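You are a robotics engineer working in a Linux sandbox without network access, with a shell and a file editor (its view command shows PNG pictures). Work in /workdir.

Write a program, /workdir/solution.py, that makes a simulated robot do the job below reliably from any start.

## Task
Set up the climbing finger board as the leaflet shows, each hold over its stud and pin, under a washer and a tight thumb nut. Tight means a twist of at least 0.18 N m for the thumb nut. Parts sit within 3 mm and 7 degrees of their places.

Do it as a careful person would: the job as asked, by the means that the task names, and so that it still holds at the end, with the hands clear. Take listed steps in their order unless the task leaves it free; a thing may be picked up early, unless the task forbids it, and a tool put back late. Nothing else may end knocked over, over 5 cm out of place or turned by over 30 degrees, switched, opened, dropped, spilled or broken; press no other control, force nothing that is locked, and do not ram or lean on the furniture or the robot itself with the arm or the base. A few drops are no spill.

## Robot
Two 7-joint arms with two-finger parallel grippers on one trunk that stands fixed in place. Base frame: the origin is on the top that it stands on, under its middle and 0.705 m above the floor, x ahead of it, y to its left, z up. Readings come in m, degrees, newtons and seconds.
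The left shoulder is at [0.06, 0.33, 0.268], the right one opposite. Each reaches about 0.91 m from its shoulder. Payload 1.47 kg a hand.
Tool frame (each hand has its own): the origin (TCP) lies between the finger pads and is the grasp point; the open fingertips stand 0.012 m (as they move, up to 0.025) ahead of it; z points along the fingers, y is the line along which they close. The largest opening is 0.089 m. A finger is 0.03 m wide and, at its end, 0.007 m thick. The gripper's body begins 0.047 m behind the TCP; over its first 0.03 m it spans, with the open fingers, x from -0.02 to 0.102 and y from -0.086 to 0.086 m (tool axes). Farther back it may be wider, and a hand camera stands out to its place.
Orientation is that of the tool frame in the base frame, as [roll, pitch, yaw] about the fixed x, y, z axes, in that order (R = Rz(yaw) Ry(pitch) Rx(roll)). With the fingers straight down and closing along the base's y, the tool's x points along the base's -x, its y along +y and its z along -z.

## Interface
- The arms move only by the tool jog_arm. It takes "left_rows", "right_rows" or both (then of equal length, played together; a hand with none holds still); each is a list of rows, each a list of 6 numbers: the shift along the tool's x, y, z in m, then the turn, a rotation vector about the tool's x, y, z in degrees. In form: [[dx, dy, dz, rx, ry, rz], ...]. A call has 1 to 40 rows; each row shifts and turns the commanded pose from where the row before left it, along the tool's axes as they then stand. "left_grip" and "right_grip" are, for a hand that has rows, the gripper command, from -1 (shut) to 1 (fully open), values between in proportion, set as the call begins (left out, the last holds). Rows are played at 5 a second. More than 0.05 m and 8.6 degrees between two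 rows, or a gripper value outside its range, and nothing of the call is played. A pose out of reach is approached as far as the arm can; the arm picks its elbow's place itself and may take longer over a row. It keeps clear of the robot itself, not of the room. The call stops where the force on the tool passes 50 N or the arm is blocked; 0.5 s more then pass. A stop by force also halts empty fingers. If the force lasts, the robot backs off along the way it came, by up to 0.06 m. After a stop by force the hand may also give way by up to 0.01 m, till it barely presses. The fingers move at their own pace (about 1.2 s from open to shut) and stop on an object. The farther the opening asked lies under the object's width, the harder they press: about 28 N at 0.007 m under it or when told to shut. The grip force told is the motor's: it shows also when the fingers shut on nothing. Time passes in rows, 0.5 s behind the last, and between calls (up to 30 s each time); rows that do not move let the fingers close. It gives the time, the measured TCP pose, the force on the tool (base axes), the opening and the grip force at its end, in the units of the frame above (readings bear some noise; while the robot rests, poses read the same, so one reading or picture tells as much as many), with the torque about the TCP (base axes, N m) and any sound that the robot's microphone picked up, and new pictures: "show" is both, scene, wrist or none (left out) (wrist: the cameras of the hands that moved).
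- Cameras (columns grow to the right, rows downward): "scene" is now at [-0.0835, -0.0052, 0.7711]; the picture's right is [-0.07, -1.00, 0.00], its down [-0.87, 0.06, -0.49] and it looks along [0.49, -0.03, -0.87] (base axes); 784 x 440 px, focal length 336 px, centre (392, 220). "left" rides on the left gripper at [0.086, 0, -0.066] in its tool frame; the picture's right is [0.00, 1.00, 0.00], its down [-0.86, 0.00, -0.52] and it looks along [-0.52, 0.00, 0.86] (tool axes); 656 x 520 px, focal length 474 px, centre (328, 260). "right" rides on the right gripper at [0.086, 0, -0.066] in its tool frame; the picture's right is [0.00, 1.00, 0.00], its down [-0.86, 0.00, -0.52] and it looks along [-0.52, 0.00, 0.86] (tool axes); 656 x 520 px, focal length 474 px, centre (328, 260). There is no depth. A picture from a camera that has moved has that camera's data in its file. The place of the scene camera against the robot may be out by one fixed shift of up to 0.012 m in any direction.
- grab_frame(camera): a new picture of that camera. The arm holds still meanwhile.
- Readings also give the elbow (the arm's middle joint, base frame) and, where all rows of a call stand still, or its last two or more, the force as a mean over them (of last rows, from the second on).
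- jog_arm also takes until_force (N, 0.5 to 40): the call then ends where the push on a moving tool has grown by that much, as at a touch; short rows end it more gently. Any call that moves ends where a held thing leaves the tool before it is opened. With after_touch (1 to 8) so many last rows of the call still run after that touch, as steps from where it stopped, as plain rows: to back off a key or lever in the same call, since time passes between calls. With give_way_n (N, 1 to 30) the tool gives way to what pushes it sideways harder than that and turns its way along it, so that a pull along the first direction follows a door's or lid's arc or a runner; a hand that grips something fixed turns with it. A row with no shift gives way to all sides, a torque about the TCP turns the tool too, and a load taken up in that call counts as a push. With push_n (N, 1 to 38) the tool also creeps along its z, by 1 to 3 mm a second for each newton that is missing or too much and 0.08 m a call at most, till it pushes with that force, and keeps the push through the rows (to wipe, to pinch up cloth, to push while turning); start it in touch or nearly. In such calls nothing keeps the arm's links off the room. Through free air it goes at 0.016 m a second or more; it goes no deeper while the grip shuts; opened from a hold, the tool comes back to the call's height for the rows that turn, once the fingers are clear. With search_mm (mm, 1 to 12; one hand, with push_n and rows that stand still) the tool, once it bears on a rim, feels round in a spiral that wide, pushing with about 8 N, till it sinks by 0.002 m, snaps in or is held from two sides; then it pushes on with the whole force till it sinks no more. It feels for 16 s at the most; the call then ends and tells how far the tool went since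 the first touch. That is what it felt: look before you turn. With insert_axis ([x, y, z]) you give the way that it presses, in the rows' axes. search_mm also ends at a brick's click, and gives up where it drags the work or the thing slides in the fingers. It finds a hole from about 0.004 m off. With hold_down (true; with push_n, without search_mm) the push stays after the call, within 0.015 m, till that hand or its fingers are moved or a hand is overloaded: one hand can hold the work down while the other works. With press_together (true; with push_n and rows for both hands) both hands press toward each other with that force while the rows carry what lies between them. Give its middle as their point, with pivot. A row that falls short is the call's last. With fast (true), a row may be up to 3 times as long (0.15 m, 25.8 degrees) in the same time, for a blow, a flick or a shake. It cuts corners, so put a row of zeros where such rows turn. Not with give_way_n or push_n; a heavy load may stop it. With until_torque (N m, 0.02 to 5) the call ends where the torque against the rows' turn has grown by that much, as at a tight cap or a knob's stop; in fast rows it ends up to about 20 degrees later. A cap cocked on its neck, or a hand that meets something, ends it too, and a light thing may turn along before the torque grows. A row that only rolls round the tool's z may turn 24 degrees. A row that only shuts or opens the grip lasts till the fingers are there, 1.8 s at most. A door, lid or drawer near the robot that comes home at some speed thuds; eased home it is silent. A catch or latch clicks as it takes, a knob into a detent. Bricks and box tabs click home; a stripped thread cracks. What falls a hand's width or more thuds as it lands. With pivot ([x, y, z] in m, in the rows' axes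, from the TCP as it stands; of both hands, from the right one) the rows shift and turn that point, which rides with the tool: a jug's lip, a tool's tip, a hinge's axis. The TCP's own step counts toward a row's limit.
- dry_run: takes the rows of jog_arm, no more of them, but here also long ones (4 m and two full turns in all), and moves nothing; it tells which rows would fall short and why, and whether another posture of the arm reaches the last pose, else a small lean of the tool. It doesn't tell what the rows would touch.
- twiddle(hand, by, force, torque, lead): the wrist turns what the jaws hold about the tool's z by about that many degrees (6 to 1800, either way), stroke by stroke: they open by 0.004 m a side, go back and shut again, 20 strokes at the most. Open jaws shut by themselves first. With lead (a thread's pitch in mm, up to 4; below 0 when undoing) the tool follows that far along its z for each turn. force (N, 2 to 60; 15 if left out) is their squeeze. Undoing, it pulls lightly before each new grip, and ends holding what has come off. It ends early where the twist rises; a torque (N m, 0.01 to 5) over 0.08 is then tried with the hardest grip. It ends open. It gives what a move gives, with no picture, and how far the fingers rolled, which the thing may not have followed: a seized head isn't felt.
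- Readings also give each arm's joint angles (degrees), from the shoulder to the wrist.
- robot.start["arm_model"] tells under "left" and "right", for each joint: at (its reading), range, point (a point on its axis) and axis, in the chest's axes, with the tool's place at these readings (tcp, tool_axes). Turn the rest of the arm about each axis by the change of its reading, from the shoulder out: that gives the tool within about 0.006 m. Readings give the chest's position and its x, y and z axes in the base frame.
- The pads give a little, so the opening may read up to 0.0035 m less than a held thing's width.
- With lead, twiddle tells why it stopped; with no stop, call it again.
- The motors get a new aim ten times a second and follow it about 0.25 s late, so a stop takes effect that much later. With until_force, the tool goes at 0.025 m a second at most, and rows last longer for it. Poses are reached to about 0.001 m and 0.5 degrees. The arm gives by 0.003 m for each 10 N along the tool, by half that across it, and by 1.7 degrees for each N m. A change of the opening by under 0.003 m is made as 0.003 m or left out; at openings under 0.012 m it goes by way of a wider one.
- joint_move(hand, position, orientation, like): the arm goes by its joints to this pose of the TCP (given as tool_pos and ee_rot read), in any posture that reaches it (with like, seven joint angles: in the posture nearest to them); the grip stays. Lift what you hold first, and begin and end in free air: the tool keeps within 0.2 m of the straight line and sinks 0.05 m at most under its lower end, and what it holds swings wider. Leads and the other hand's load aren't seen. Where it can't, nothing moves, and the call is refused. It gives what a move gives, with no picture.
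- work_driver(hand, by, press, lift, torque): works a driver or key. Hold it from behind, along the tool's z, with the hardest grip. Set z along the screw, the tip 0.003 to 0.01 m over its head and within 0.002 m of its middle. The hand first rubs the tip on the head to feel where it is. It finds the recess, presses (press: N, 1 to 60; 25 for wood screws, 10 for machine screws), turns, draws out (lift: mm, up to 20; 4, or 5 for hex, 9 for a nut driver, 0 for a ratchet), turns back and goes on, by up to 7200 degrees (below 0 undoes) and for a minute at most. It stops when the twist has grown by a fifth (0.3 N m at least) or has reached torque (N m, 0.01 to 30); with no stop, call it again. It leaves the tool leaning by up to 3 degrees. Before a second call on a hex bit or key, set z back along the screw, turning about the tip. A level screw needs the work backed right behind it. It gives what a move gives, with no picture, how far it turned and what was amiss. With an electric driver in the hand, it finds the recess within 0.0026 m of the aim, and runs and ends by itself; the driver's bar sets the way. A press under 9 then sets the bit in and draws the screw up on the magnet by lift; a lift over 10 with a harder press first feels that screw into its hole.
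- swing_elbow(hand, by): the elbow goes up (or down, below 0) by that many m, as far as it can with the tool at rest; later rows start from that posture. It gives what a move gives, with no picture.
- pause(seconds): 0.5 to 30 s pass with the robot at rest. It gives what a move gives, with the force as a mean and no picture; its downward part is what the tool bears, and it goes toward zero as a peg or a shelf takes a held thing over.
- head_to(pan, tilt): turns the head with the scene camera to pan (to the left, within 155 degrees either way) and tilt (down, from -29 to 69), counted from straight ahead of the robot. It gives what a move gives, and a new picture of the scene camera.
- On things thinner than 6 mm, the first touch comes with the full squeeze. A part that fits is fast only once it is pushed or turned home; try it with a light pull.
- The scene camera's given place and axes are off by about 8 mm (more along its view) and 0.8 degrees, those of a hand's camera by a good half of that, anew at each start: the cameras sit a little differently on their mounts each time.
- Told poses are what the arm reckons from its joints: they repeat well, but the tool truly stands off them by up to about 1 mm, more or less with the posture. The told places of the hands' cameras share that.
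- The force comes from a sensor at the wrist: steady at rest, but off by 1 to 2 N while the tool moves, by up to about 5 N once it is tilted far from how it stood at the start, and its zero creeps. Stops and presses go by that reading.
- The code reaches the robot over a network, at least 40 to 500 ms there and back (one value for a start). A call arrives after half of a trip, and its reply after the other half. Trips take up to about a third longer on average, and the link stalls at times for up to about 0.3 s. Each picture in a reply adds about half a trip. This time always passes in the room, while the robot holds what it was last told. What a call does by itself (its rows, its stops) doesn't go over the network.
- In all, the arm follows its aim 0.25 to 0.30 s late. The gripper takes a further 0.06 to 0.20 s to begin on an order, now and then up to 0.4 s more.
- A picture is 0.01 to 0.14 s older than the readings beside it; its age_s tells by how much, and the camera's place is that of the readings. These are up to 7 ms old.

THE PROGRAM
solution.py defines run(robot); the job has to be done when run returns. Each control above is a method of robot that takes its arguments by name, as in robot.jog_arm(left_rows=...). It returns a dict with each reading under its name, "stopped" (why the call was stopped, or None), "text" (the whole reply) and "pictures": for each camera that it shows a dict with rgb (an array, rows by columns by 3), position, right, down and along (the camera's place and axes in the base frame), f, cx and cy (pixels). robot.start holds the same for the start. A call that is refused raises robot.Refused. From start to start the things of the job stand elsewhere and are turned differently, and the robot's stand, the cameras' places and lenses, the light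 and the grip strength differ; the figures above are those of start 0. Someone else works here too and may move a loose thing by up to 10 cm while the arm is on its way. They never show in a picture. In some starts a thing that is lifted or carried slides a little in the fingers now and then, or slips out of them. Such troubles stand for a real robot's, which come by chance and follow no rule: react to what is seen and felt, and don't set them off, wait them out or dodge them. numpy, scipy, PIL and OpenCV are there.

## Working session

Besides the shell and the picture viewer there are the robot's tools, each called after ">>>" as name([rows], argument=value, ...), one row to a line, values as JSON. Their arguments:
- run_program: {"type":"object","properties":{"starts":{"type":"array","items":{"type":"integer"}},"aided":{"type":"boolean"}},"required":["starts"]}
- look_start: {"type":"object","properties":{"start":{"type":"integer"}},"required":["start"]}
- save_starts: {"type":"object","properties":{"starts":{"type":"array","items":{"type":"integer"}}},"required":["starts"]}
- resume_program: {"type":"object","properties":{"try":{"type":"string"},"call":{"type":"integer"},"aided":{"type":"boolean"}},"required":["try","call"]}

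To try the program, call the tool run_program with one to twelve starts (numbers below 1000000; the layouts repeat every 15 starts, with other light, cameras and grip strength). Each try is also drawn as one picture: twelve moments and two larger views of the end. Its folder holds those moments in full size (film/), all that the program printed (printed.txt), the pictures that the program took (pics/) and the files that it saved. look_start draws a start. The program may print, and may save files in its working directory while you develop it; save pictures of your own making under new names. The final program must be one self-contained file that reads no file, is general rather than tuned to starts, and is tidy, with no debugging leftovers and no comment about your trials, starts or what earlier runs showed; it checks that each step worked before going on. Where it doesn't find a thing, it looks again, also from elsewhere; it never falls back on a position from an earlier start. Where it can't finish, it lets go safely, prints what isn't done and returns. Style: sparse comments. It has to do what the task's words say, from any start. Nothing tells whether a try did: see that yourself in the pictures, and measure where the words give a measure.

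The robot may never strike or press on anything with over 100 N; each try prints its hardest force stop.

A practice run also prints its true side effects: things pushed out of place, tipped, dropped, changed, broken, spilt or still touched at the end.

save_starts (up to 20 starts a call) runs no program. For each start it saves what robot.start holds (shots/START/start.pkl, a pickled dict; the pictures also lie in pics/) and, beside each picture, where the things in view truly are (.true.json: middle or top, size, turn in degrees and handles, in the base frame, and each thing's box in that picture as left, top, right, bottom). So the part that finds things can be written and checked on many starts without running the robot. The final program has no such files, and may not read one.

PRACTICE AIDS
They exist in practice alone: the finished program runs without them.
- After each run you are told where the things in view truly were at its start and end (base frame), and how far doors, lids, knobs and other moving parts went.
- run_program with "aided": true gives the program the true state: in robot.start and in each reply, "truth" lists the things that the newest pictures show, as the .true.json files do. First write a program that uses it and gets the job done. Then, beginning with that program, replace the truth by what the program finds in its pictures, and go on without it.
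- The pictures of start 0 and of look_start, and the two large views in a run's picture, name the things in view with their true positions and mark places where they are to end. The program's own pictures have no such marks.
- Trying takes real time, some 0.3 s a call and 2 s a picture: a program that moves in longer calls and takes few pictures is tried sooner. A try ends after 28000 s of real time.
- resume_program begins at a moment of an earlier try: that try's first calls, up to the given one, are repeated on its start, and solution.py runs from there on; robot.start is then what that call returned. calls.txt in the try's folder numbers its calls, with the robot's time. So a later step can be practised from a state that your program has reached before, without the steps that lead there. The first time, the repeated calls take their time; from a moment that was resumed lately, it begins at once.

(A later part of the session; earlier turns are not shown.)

```bash
cd /workdir && wc -l src/*.py && cat src/a_geom.py src/b_kin.py src/c_shapes.py
```

```text
   121 src/a_geom.py
   116 src/b_kin.py
   129 src/c_shapes.py
   140 src/d_view.py
    92 src/e0_fit.py
   225 src/e1_find.py
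   188 src/f_room.py
   329 src/g_arm.py
   257 src/h_survey.py
   244 src/i_plan.py
   398 src/j_job.py
  2239 total
"""Sets up the climbing finger board as its leaflet shows."""
from dataclasses import dataclass, field
from functools import lru_cache

import cv2
import numpy as np
from scipy import ndimage
from scipy.spatial import ConvexHull, cKDTree
from scipy.spatial.transform import Rotation

MM = 0.001
UP = np.array([0.0, 0.0, 1.0])


class Trouble(Exception):
    """A step went wrong in a way that a fresh attempt may mend."""


class Refusal(Trouble):
    """The robot did not take a call."""


class Lost(Trouble):
    """A part cannot be found or reached."""


# ---------------------------------------------------------------- geometry

def turn(axis, degrees):
    """Rotation about a coordinate axis; takes arrays of angles."""
    a = np.radians(degrees)
    i, j = (axis + 1) % 3, (axis + 2) % 3
    R = np.zeros(np.shape(a) + (3, 3))
    R[..., axis, axis] = 1
    R[..., i, i] = R[..., j, j] = np.cos(a)
    R[..., j, i] = np.sin(a)
    R[..., i, j] = -np.sin(a)
    return R


def pose(R=None, p=(0, 0, 0)):
    T = np.eye(4)
    if R is not None:
        T[:3, :3] = R
    T[:3, 3] = p
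    return T


def flat_pose(x, y, z, yaw=0.0):
    return pose(turn(2, yaw), (x, y, z))


def inv(T):
    return pose(T[:3, :3].T, -T[:3, :3].T @ T[:3, 3])


def apply(T, points):
    return np.asarray(points) @ T[:3, :3].T + T[:3, 3]


def shifted(T, by):
    return pose(T[:3, :3], T[:3, 3] + by)


def nudged(T, x):
    """T shifted by x[:3] and turned about its origin by the rotation vector x[3:], in its parent's axes."""
    return pose(cv2.Rodrigues(np.asarray(x[3:6], float))[0] @ T[:3, :3], T[:3, 3] + x[:3])


def rotvec(R):
    return Rotation.from_matrix(R).as_rotvec()


def unit(v):
    return v / np.maximum(np.linalg.norm(v, axis=-1, keepdims=True), 1e-12)


def angle_between(a, b):
    return np.degrees(np.arccos(np.clip(unit(a) @ unit(b), -1, 1)))


def turn_between(A, B):
    return np.degrees(np.arccos(np.clip((np.sum(A[:3, :3] * B[:3, :3]) - 1) / 2, -1, 1)))


def distance(A, B):
    return np.linalg.norm(A[:3, 3] - B[:3, 3])


def heading(v):
    return np.degrees(np.arctan2(v[1], v[0]))


def wrapped(degrees):
    return (degrees + 180) % 360 - 180


def swing(a, b):
    """The least rotation that takes direction a to direction b."""
    axis = np.cross(a, b) + (1e-12, 0, 0)
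    return cv2.Rodrigues(axis / np.linalg.norm(axis) * np.radians(angle_between(a, b)))[0]


def hand_down(yaw, lean=0.0):
    """Tool axes with the camera's side heading yaw; a positive lean swings the fingers toward that side."""
    return turn(2, yaw) @ turn(0, 180) @ turn(1, lean)


def circle(radius, count, centre=(0, 0, 0)):
    a = (np.arange(count) + 0.5) * 2 * np.pi / count
    return np.c_[radius * np.cos(a), radius * np.sin(a), 0 * a] + centre


def rigid_fit(model, seen):
    """Flat pose that lays the model's points on the seen ones, and each point's miss."""
    a, b = model[:, 0] + 1j * model[:, 1], seen[:, 0] + 1j * seen[:, 1]
    spin = np.exp(1j * np.angle(np.vdot(a - a.mean(), b - b.mean())))
    shift = b.mean() - spin * a.mean()
    return flat_pose(shift.real, shift.imag, 0, np.degrees(np.angle(spin))), np.abs(spin * a + shift - b)


# ---------------------------------------------------------------- the arms' build

LINKS = np.array([[0, 0, 0], [0, 0, 0], [0, 0, .293], [.0525, 0, 0], [-.0775, 0, .3425], [0, 0, 0], [-.076, 0, .097]])
FLANGE_TO_TCP = 0.1497
FULL_OPENING = 0.089

# Joint frame, two ends and radius of the capsules that cover the left arm; the right one mirrors it.
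CAPSULES = [
    (1, (0, 0, 0), (0, -.06, 0), .05), (1, (0, -.08, .07), (0, -.075, .10), .068),
    (1, (0, -.045, .10), (0, -.03, .10), .06), (1, (0, 0, .10), (0, 0, .2), .051),
    (2, (0, 0, -.09), (.04, -.035, 0), .052), (3, (0, -.025, 0), (0, .085, 0), .047),
    (3, (0, .085, 0), (-.0775, .075, .085), .047), (3, (-.0775, .075, .085), (-.0775, 0, .09), .049),
    (3, (-.0775, 0, .09), (-.0775, 0, .2), .048), (4, (0, 0, -.14), (0, -.06, 0), .043),
    (5, (0, -.06, 0), (0, .03, 0), .043), (5, (0, .02, 0), (-.076, 0, -.01), .043),
    (5, (-.076, 0, -.02), (-.076, 0, .08), .043),
    (7, (0, 0, -.14), (0, 0, -.085), .042), (7, (.04, 0, -.115), (.09, 0, -.072), .022),
    (7, (-.045, 0, -.12), (-.045, 0, -.10), .025),
    (7, (0, -.062, -.058), (0, .062, -.058), .026), (7, (0, -.042, .002), (0, .042, .002), .023),
]


def beads(a, b, spacing=0.035):
    return np.linspace(a, b, int(np.linalg.norm(np.subtract(b, a)) / spacing) + 2)


def tip_reach(opening):
    """How far the fingertips stand ahead of the TCP; they swing on 55 mm links."""
    return 0.055 * np.sqrt(1 - ((opening - 0.018) / 0.11) ** 2) - 0.030


class Kinematics:
    def __init__(self, hand, start):
        model = start["arm_model"][hand]
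        self.sense = np.sign(model["axis"][0][2])
        self.shoulder = np.add(model["point"][0], start["chest position"])
        self.limits = np.array(model["range"], float)
        balls = [(k, c, r) for k, a, b, r in CAPSULES for c in beads(a, b)]
        self.link = np.array([b[0] for b in balls])
        self.centre = np.array([b[1] for b in balls]) * [1, -self.sense, 1]
        self.radius = np.array([b[2] for b in balls])

    def frames(self, q):
        """Origins and axes of the seven joint frames and the tool, for postures q of shape (n, 7)."""
        p, R = np.tile(self.shoulder, (len(q), 1)), np.tile(np.eye(3), (len(q), 1, 1))
        origins, axes = [], []
        for i in range(7):
            p = p + R @ LINKS[i]
            R = R @ (turn(1, q[:, i]) if i % 2 else turn(2, self.sense * q[:, i]))
            origins.append(p)
            axes.append(R)
        return np.stack(origins + [p + R[:, :, 2] * FLANGE_TO_TCP], 1), np.stack(axes + [R * [-1, -1, 1]], 1)

    def tool(self, q):
        p, R = self.frames(np.array([q], float))
        return pose(R[0, 7], p[0, 7])

    def balls(self, q):
        p, R = self.frames(q)
        return p[:, self.link] + np.einsum("nkij,kj->nki", R[:, self.link], self.centre)

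    def slack(self, q):
        """Degrees to the nearest joint limit, a stretched elbow counting as one."""
        return np.minimum(np.minimum(q - self.limits[:, 0], self.limits[:, 1] - q).min(-1), q[..., 3] - 28)

    def postures(self, T, wrist=np.arange(-171.0, 172, 3)):
        """All postures that reach T with the last joint at one of the given angles."""
        R6 = (T[:3, :3] * [-1, -1, 1]) @ turn(2, -self.sense * wrist)
        d = T[:3, 3] - T[:3, 2] * FLANGE_TO_TCP - R6 @ LINKS[6] - self.shoulder
        upper, fore = LINKS[2] + LINKS[3], LINKS[4]
        a, b = np.linalg.norm(upper), np.linalg.norm(fore)
        bend = ((d ** 2).sum(1) - a * a - b * b) / (2 * a * b)
        q4 = np.degrees(np.arccos(np.clip(bend, -1, 1))) + angle_between(upper, fore)
        R34 = turn(1, q4)
        w = unit(upper + R34 @ fore)
        t = np.cross([0, 1, 0], w)
        e, y6 = unit(d), R6[:, :, 1]
        along = (e * y6).sum(1)
        across = y6 - along[:, None] * e
        size = np.linalg.norm(across, axis=1) * (R34[:, :, 2] * t).sum(1)
        c = -(R34[:, :, 2] * w).sum(1) * along / np.where(np.abs(size) < 1e-9, 1e-9, size)
        ok = (np.abs(bend) < 1) & (np.abs(c) < 1)
        found = []
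        for side in (1, -1):
            s = side * np.sqrt(np.clip(1 - c * c, 0, 1))
            tw = c[:, None] * unit(across) + s[:, None] * np.cross(e, unit(across))
            R3 = np.stack([e, tw, np.cross(e, tw)], 2) @ np.stack([w, t, np.cross(w, t)], 1)
            M = (R3 @ R34).transpose(0, 2, 1) @ R6
            for flip in (1, -1):
                q = np.degrees(np.c_[
                    self.sense * np.arctan2(flip * R3[:, 1, 2], flip * R3[:, 0, 2]),
                    flip * np.arccos(np.clip(R3[:, 2, 2], -1, 1)),
                    self.sense * np.arctan2(flip * R3[:, 2, 1], -flip * R3[:, 2, 0]),
                    np.radians(q4),
                    self.sense * np.arctan2(-M[:, 0, 1], M[:, 1, 1]),
                    np.arctan2(-M[:, 2, 0], M[:, 2, 2]),
                    np.radians(wrist)])
                found.append(q[ok & (self.slack(q) > 0)])
        return np.vstack(found)

    def follow(self, q, T, steps=6):
        """Postures along the straight tool path to T with the least joint motion, from each of the postures q."""
        q, path = np.array(q, float), []
        for k in range(steps + 1):
            p, R = self.frames(q)
            axes = np.stack([R[:, i, :, 1] if i % 2 else self.sense * R[:, i, :, 2] for i in range(7)], 1)
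            J = np.concatenate([np.cross(axes, p[:, 7:] - p[:, :7]), axes], 2)
            miss = np.c_[T[:3, 3] - p[:, 7], rotvec(T[:3, :3] @ R[:, 7].transpose(0, 2, 1))]
            for _ in range(2):    # the first joint stands still where it would pass its limit
                pull = np.linalg.solve(J.transpose(0, 2, 1) @ J + 1e-6 * np.eye(6), miss[:, :, None])
                after = q + np.degrees(J @ pull)[:, :, 0] / max(steps - k, 1)
                J[after[:, 0] > np.maximum(self.limits[0, 1] - 1.5, q[:, 0]), 0] = 0
            q = after
            path.append(q)
        return np.stack(path, 1)


# ---------------------------------------------------------------- shapes (given in mm)

def lathe(profile, outline=circle(1, 36), at=(0, 0, 0)):
    """Vertices of an outline stacked at each (scale, height) of the profile."""
    return (np.vstack([outline * scale + UP * z for scale, z in profile]) + at) * MM


def block(x, y, z):
    return np.array([(a, b, c) for a in x for b in y for c in z]) * MM


def pebble(top, terms):
    """A hold's body from the scale of its flat top and the cosine terms of its outline's radius."""
    ring = circle(1, 48)
    radius = np.cos(np.outer(np.arctan2(ring[:, 1], ring[:, 0]), range(len(terms)))) @ terms
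    taper = [(1 - (1 - top) * share, z) for share, z in ((0, 3), (0, 8), (0.085, 12), (0.46, 18), (1, 22))]
    return lathe([(0.977, 0)] + taper, ring * radius[:, None])


@dataclass(eq=False)
class Shape:
    """Convex bodies with chamfered holes (x, y, radius, chamfer) through them, and smaller shapes fixed on them."""
    name: str
    colour: str
    bodies: list
    holes: list = field(default_factory=list)
    posts: list = field(default_factory=list)
    round: bool = False
    reversible: bool = False

    def __post_init__(self):
        self.points = np.vstack(self.bodies)
        self.height = self.points[:, 2].max()
        self.middle = (self.points.min(0) + self.points.max(0)) / 2
        self.size = np.linalg.norm(self.points - self.middle, axis=1).max()

    def half_turn(self, axis):
        return pose(turn(axis, 180), self.middle) @ pose(p=-self.middle)

    def outline(self, eye, spacing):
        """Points of the silhouette seen from the eye, with the normals of their tangent planes."""
        axes = swing(UP, self.middle - eye)

        def flat(points):
            seen = (points - eye) @ axes
            return (seen[:, :2] / seen[:, 2:] * 1000).astype(np.float32)

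        hulls = [body[cv2.convexHull(flat(body), returnPoints=False)[:, 0]] for body in self.bodies]
        found = []
        for hull in hulls:
            sides = np.roll(hull, -1, 0) - hull
            ends = np.cumsum(np.linalg.norm(sides, axis=1))
            along = np.arange(spacing / 2, ends[-1], spacing)
            k = np.searchsorted(ends, along)
            P = hull[k] + sides[k] - unit(sides[k]) * (ends[k] - along)[:, None]
            N = unit(np.cross(sides[k], P - eye))
            shown = np.ones(len(P), bool)
            for other in hulls:
                if other is not hull:
                    walls = np.cross(np.roll(other, -1, 0) - other, other - eye)
                    shown &= ((P - eye) @ walls.T).max(1) > 0
            found.append((P[shown], N[shown]))
        return found

    def rims(self, eye, spacing):
        """Like outline, for the visible rims of the holes."""
        face, inward = (self.height, -1) if eye[2] > self.height else (0.0, 1)
        found = []
        for x, y, radius, chamfer in np.array(self.holes) * MM:
            centre = np.array([x, y, face])
            if (eye[2] - face) * -inward < 0.3 * np.linalg.norm(eye - centre):
                continue
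            out = circle(1, int(max(2 * np.pi * radius / spacing, 16)))
            P = centre + out * radius + UP * inward * chamfer
            through = P + (eye - P) * (chamfer / np.abs(eye[2] - P[:, 2:]))
            behind = np.linalg.norm(through - centre, axis=1) > radius + chamfer
            P[behind] = centre + out[behind] * (radius + chamfer)
            N = unit(np.cross(np.cross(UP, out), P - eye))
            found.append((P, N * np.sign((N * out).sum(1))[:, None]))
        return found

    def edges(self, eye, spacing):
        """Groups of edge points with their normals and what lies inside them."""
        outline = self.outline(eye, spacing) if self.colour else []
        return ([(*edge, self.colour) for edge in outline] + [(*edge, "hole") for edge in self.rims(eye, spacing / 2)]
                + [edge for post in self.posts for edge in post.edges(eye, spacing)])


def post(profile, x, y, colour="post", holes=()):
    return Shape("post", colour, [lathe(profile, circle(1, 20), (x, y, 0))], list(holes))


BOARD_TOP, PIN_TOP, DOWEL_TOP, STUD_TOP = 26 * MM, 35.3 * MM, 38 * MM, 66 * MM
PEG_HOLES = [(x, y) for y in (-34, -80) for x in (-40, 0, 40)]
STUDS = [(-112, 50, 90), (112, 55, 180), (-112, -58, 0), (112, -50, -90)]    # with the heading of the pin
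DOWEL_ROWS = (78, 26)
PIN_OFFSET, DOWEL_OFFSET = 21, 28
BOARD = Shape("board", None, [block((-160, 160), (-110, 110), (0, 26))], [(x, y, 13, 1.5) for x, y in PEG_HOLES],
              [post([(4, 26), (4, 65), (3, 66)], x, y) for x, y, _ in STUDS]
              + [post([(2.5, 26), (2.5, 33.7), (1, 35.3)], *(x, y) + PIN_OFFSET * turn(2, a)[:2, 0])
                 for x, y, a in STUDS]
              + [post([(4, 26), (4, 37), (3, 38)], x, y) for y in DOWEL_ROWS for x in (-DOWEL_OFFSET, DOWEL_OFFSET)])

MAT = Shape("mat", "any", [block((-121, 121), (-168.5, 168.5), (0, 8.5))])
TRAY = Shape("tray", "any", MAT.bodies, posts=(
    [post([(18, 9), (18, 17)], x, 82, None, [(x, 82, 13, 0)]) for x in (-75, 0, 75)]
    + [post([(radius, 9), (radius, top)], x, -123, None)
       for x in (-87.5, -29.2, 29.2, 87.5) for radius, top in ((7.5, 16), (3.5, 24))]))
LEAFLET = Shape("leaflet", "any", [np.array([(x, y, z) for x in (-210, 210) for y, z in ((0, 5.5), (151, 265))]) * MM])

HOLD_FORMS = {
    "red": (0.72, (30.68, 4.9, 2.93, 3.4, 0.91, 0.42, 0.51)),
    "blue": (0.7, (30.02, 4.3, 7.19, 1.92, 1.5, 0.57, 0.38)),
    "yellow": (0.78, (29.15, 7.66, 2.65, 0.44, 0.3, -0.16, -0.12)),
    "green": (0.71, (29.19, 1.77, 8.95, 1.88, 2.21, 1.2, 0.76)),
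}
HOLDS = {colour: Shape(f"{colour} hold", colour, [pebble(*form)], [(0, 0, 4.5, 1), (PIN_OFFSET, 0, 3, 1)])
         for colour, form in HOLD_FORMS.items()}
RUNGS = {colour: Shape(f"{colour} rung", colour, [block((-46, 46), (-12, 12), (0, height))],
                       [(-DOWEL_OFFSET, 0, 4.5, 1), (DOWEL_OFFSET, 0, 4.5, 1)], reversible=True)
         for colour, height in (("dark", 20), ("pale", 14))}
WASHER = Shape("washer", "any", [lathe([(10.6, 0), (11, 0.4), (11, 3.6), (10.6, 4)])], [(0, 0, 5.2, 0)],
               round=True, reversible=True)
NUT = Shape("thumb nut", "black",
            [lathe([(14.2, 4.5), (14.7, 5), (14.7, 15.5), (14.4, 16)], circle(1, 6) @ turn(2, a)) for a in (0, 30)]
            + [lathe([(8, 0), (8.5, 0.5), (8.5, 5)])], [(0, 0, 4.5, 0)], round=True)
PEG = Shape("peg", "purple", [lathe([(11, 0), (12.5, 1.5), (12.5, 68.5), (11, 70)])], round=True, reversible=True)
```

```bash
cd /workdir && cat src/d_view.py src/e0_fit.py
```

```text
# ---------------------------------------------------------------- pictures

CAMERA_TILT = 31.14
MOUNT = pose(turn(1, -CAMERA_TILT) @ turn(2, 90), (0.0863, 0, -0.0663))

# Middle and half width of the hue in degrees, then the range of the saturation.
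COLOURS = {"red": (1, 11, 0.38, 1.2), "yellow": (49, 11, 0.45, 1.2), "green": (130, 32, 0.3, 1.2),
           "blue": (216, 18, 0.4, 1.2), "purple": (267, 22, 0.25, 1.2), "dark": (17, 14, 0.22, 0.55)}
VIVID = set(COLOURS) - {"dark"}


def ramp(x, low, high):
    return np.clip((x - low) / (high - low), 0, 1)


def finger_bodies(opening):
    """The two fingers as convex pieces in the tool's frame."""
    tip, pad = tip_reach(opening) / MM, opening / 2 / MM
    pieces = [block((-16, 16), (pad, pad + 6), (tip - 38, tip)),
              block((-8, 8), (pad, pad + 12), (tip - 38, tip - 10)),
              np.vstack([block((-16, 16), (pad + 4, pad + 18), (tip - 38,)), block((-16, 16), (12, 28), (-75,))]),
              np.vstack([block((-9, 9), (pad + 4, pad + 18), (tip - 38,)),
                         block((-9, 9), (pad + 20, pad + 34), (tip - 61,))])]
    return pieces + [piece * [1, -1, 1] for piece in pieces]


class View:
    """One picture of a hand camera, placed by the tool's reading so that seeing and moving agree."""

    def __init__(self, picture, arm):
        self.rgb = np.ascontiguousarray(picture["rgb"][:, :, :3])
        self.f, self.centre = picture["f"], np.array([picture["cx"], picture["cy"]]) - 0.5
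        self.arm, self.tool, self.opening = arm, arm.tcp, arm.opening
        self.smooth = cv2.GaussianBlur(self.rgb.astype(np.float32), (0, 0), 0.7)
        self.maps = {}
        self.covered = None

    @property
    def camera(self):
        return self.tool @ self.arm.mount

    @property
    def eye(self):
        return self.camera[:3, 3]

    def project(self, points):
        p = apply(inv(self.camera), points)
        return self.centre + self.f * p[..., :2] / np.maximum(p[..., 2:], 0.005)

    def rays(self, pixels):
        flat = (np.asarray(pixels, float) - self.centre) / self.f
        return unit(np.concatenate([flat, np.ones_like(flat[..., :1])], -1) @ self.camera[:3, :3].T)

    def drop(self, pixels, z):
        """Where the pixels' rays meet the level z."""
        rays = self.rays(pixels)
        return self.eye + rays * (z - self.eye[2]) / np.minimum(rays[..., 2:], -0.05)

    def scale(self, point):
        """Pixels to the metre at a point."""
        return self.f / max(apply(inv(self.camera), point)[2], 0.03)

    def paint(self, bodies, T, grow=0):
        mask = np.zeros(self.rgb.shape[:2], np.uint8)
        for body in bodies:
            pixels = np.clip(self.project(apply(T, body)), -3000, 3000)
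            cv2.fillConvexPoly(mask, cv2.convexHull(np.round(pixels * 8).astype(np.int32)), 1, shift=3)
        return cv2.dilate(mask, np.ones((2 * grow + 1,) * 2, np.uint8)) > 0

    def cover(self, bodies=(), T=np.eye(4), grow=3):
        """Leaves out what the fingers and the given bodies hide."""
        if self.covered is None:
            self.covered = self.paint(finger_bodies(self.opening), self.tool, 6 if self.arm.calibrated else 45)
        if len(bodies):
            self.covered = self.covered | self.paint(bodies, T, grow)
        return self.covered

    def sample(self, image, pixels):
        grid = np.asarray(pixels, np.float32).reshape(len(pixels), -1, 2)
        values = cv2.remap(image, grid[..., 0], grid[..., 1], cv2.INTER_LINEAR, borderMode=cv2.BORDER_REPLICATE)
        return values.reshape(np.shape(pixels)[:-1] + image.shape[2:])

    def flattened(self, plane, low, high, step=MM):
        """The picture laid on the x-y plane of a frame between two corners, and which pixels of it were seen."""
        x, y = np.meshgrid(np.arange(low[0], high[0], step), np.arange(low[1], high[1], step))
        pixels = self.project(apply(plane, np.stack([x, y, 0 * x], -1)))
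        return self.sample(self.smooth, pixels), self.shows(pixels)

    def shows(self, pixels, border=3):
        h, w = self.rgb.shape[:2]
        x, y = np.moveaxis(np.round(np.clip(pixels, -1, 9999)).astype(int), -1, 0)
        inside = (x >= border) & (x < w - border) & (y >= border) & (y < h - border)
        return inside & ~self.cover()[np.clip(y, 0, h - 1), np.clip(x, 0, w - 1)]

    def sees(self, points, border=3):
        """Which points are in the picture and not behind the board."""
        seen = self.shows(self.project(points), border)
        if self.arm.calibrated:
            p, eye = (apply(inv(self.arm.room.board), each) for each in (points, self.eye))
            crossing = p + (eye - p) * (BOARD_TOP - p[..., 2:]) / (eye[2] - p[..., 2:])
            over = (np.abs(crossing[..., :2]) < BOARD.points[:, :2].max(0) + MM).all(-1)
            seen = seen & ~(over & (p[..., 2] < BOARD_TOP - 3 * MM))
        return seen

    def likeness(self, colour):
        """From 0 to 1, how much each pixel has that colour."""
        if colour not in self.maps:
            hue, saturation, value = cv2.split(cv2.cvtColor(self.smooth / 255, cv2.COLOR_RGB2HSV))
            bright = np.percentile(value[::4, ::4], 70)
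            if colour in COLOURS:
                middle, half, low, high = COLOURS[colour]
                like = (ramp(np.abs(wrapped(hue - middle)), half + 3, half - 3) * ramp(value, 0.04, 0.08)
                        * ramp(saturation, low - 0.06, low + 0.06) * ramp(saturation, high + 0.06, high - 0.06))
            elif colour == "black":
                like = ramp(value / bright, 0.58, 0.4) * ramp((saturation - 0.25) * value, 0.04, 0.01)
            else:
                like = ramp(value / bright, 0.6, 1.0) * ramp(saturation, 0.3, 0.15)
            self.maps[colour] = like.astype(np.float32)
        return self.maps[colour]

    def find_edges(self, pixels, normals, reach, inside):
        """Offset along each normal to the likeliest edge, and how distinct that edge is."""
        steps = np.arange(-reach - 2, reach + 2.1, 0.5)
        lines = pixels[:, None] + normals[:, None] * steps[:, None]
        colours = self.sample(self.smooth, lines)
        slope = colours[:, 2:] - colours[:, :-2]
        light = ndimage.maximum_filter1d(colours.mean(2), 9, axis=1)[:, 1:-1] + 25
        rise = np.maximum(slope.mean(2), 0) if inside in ("hole", "post") else np.sqrt((slope ** 2).mean(2))
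        peak = (rise[:, 1:-1] >= rise[:, :-2]) & (rise[:, 1:-1] > rise[:, 2:])
        distinct = (rise / light)[:, 2:-2] * peak[:, 1:-1]
        if inside not in ("hole", "post", "any"):
            like = self.sample(self.likeness(inside), lines)
            distinct = distinct * (0.05 + 0.95 * like[:, :-6] * (1 - 0.85 * like[:, 6:]))
        offsets = steps[3:-3]
        k = (np.sqrt(np.minimum(distinct, 0.3)) / (1 + (offsets / reach) ** 2)).argmax(1)
        i = np.arange(len(k))
        a, b, c = rise[i, k + 1], rise[i, k + 2], rise[i, k + 3]
        return offsets[k] + 0.25 * (a - c) / np.minimum(a - 2 * b + c, -1e-6), ramp(distinct[i, k], 0.012, 0.04)


# ---------------------------------------------------------------- fitting shapes to pictures

LOOSE = (20, 20, 20, 40, 40, 40)    # doubts about a pose: shifts in mm, then turns in degrees


@dataclass(eq=False)
class Fit:
    shape: Shape
    pose: np.ndarray
    score: float    # the share of the edges in view that were found where they belong
    seen: float    # the share of the edges that were in view
    holes: float    # the score of the holes' rims alone

    @property
    def merit(self):
        return self.score + 0.5 * self.holes

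    @property
    def convincing(self):
        return self.score > 0.55 and (self.shape.round or self.holes > 0.45)


def doubt_weights(doubts):
    return 1 / np.r_[np.array(doubts[:3]) * MM, np.radians(doubts[3:])]


def match_edges(shape, T, view, reach):
    """For each edge point in view: its place, the change of its pixel offset per metre, that offset, its weight,
    whether it is of a hole, and whether the part's colour ends near it."""
    camera = view.camera
    spacing = max(max(3, reach / 2) / view.scale(apply(T, shape.middle)), 0.6 * MM)
    groups = shape.edges(apply(inv(T), view.eye), spacing)
    found, total = [np.zeros((0, 10))], sum(len(group[0]) for group in groups)
    for inside in {group[2] for group in groups}:
        P = apply(T, np.vstack([group[0] for group in groups if group[2] == inside]))
        N = np.vstack([group[1] for group in groups if group[2] == inside]) @ T[:3, :3].T
        pixels, depth = view.project(P), (P - view.eye) @ camera[:3, 2]
        shown = view.sees(P) & (depth > 0.03)
        if shown.any():
            P, N, pixels, across = P[shown], N[shown], pixels[shown], N[shown] @ camera[:3, :2]
            offset, weight = view.find_edges(pixels, unit(across), reach, inside)
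            ends = np.zeros(len(P))
            if inside in VIVID:
                within, beyond = (view.sample(view.likeness(inside), pixels + unit(across) * k) for k in (-5, 2))
                ends = within * (1 - beyond)
            gain = N * (view.f / depth[shown] / np.linalg.norm(across, axis=1))[:, None]
            found.append(np.c_[P, gain, offset, weight, np.full(len(P), inside == "hole"), ends])
    return np.vstack(found), total


def fit(shape, T, views, doubts=LOOSE, axes=np.eye(3), reaches=(10, 6, 4, 2.5, 2), calibrate=False):
    """Lays a shape's edges on those of the pictures. Each picture may be a little off its told place.

    With calibrate, the mount of the camera that took them is found as well.
    """
    first, arm = T, views[0].arm
    count = 14 + 3 * len(views)    # pose, mount, bloom of outlines and of holes, shifts of the pictures
    prior = np.diag(np.r_[doubt_weights(doubts), doubt_weights((5, 5, 5, 0.6, 0.6, 0.6)) * (1 if calibrate else 1e4),
                          1 / 0.25, 1 / 0.25, np.full(count - 14, 1 / (0.3 * MM if len(views) > 1 else 1e-6))])
    prior[:6, :6] = prior[:6, :6] @ np.kron(np.eye(2), axes.T)
    for reach in reaches:
        centre = apply(T, shape.middle)
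        J, matches, total = [], [], 0
        for k, view in enumerate(views):
            found, size = match_edges(shape, T, view, reach)
            P, gain = found[:, :3], found[:, 3:6]
            rows = np.zeros((len(found), count))
            rows[:, :6] = np.c_[gain, np.cross(P - centre, gain)]
            rows[:, 6:12] = -np.c_[gain @ view.tool[:3, :3], np.cross(P - view.eye, gain) @ view.tool[:3, :3]]
            rows[:, 12:14] = np.c_[1 - found[:, 8], found[:, 8]]
            rows[:, 14 + 3 * k:17 + 3 * k] = gain
            J.append(rows)
            matches.append(found)
            total += size if len(found) else 0
        J, (offset, weight, hole, ends) = np.vstack(J), np.vstack(matches)[:, 6:].T
        if len(J) < 12:
            return Fit(shape, T, 0.0, 0.0, 0.0)
        astray = np.r_[centre - apply(first, shape.middle), rotvec(T[:3, :3] @ first[:3, :3].T),
                       arm.mount[:3, 3] - MOUNT[:3, 3], rotvec(arm.mount[:3, :3] @ MOUNT[:3, :3].T),
                       np.zeros(count - 12)]
        astray[6:12] *= calibrate
        x, stiffness = np.zeros(count), prior.T @ prior
        for width in np.array([4, 2, 1, 1]) * max(reach / 4, 0.6):
            w = weight / (1 + ((offset - J @ x) / width) ** 2) ** 2 / max(reach / 2, 1) ** 2
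            x = np.linalg.solve(J.T @ (J * w[:, None]) + stiffness, J.T @ (w * offset) - stiffness @ astray)
        T = nudged(T @ pose(p=shape.middle), x[:6]) @ pose(p=-shape.middle)
        if calibrate:
            arm.mount = nudged(arm.mount, x[6:12])
    good = np.maximum(weight * ramp(np.abs(offset - J @ x), 1.4, 0.7), 0.6 * ends)
    return Fit(shape, T, good.mean(), len(good) / total, (good @ hole + 4 * good.mean()) / (hole.sum() + 4))
```

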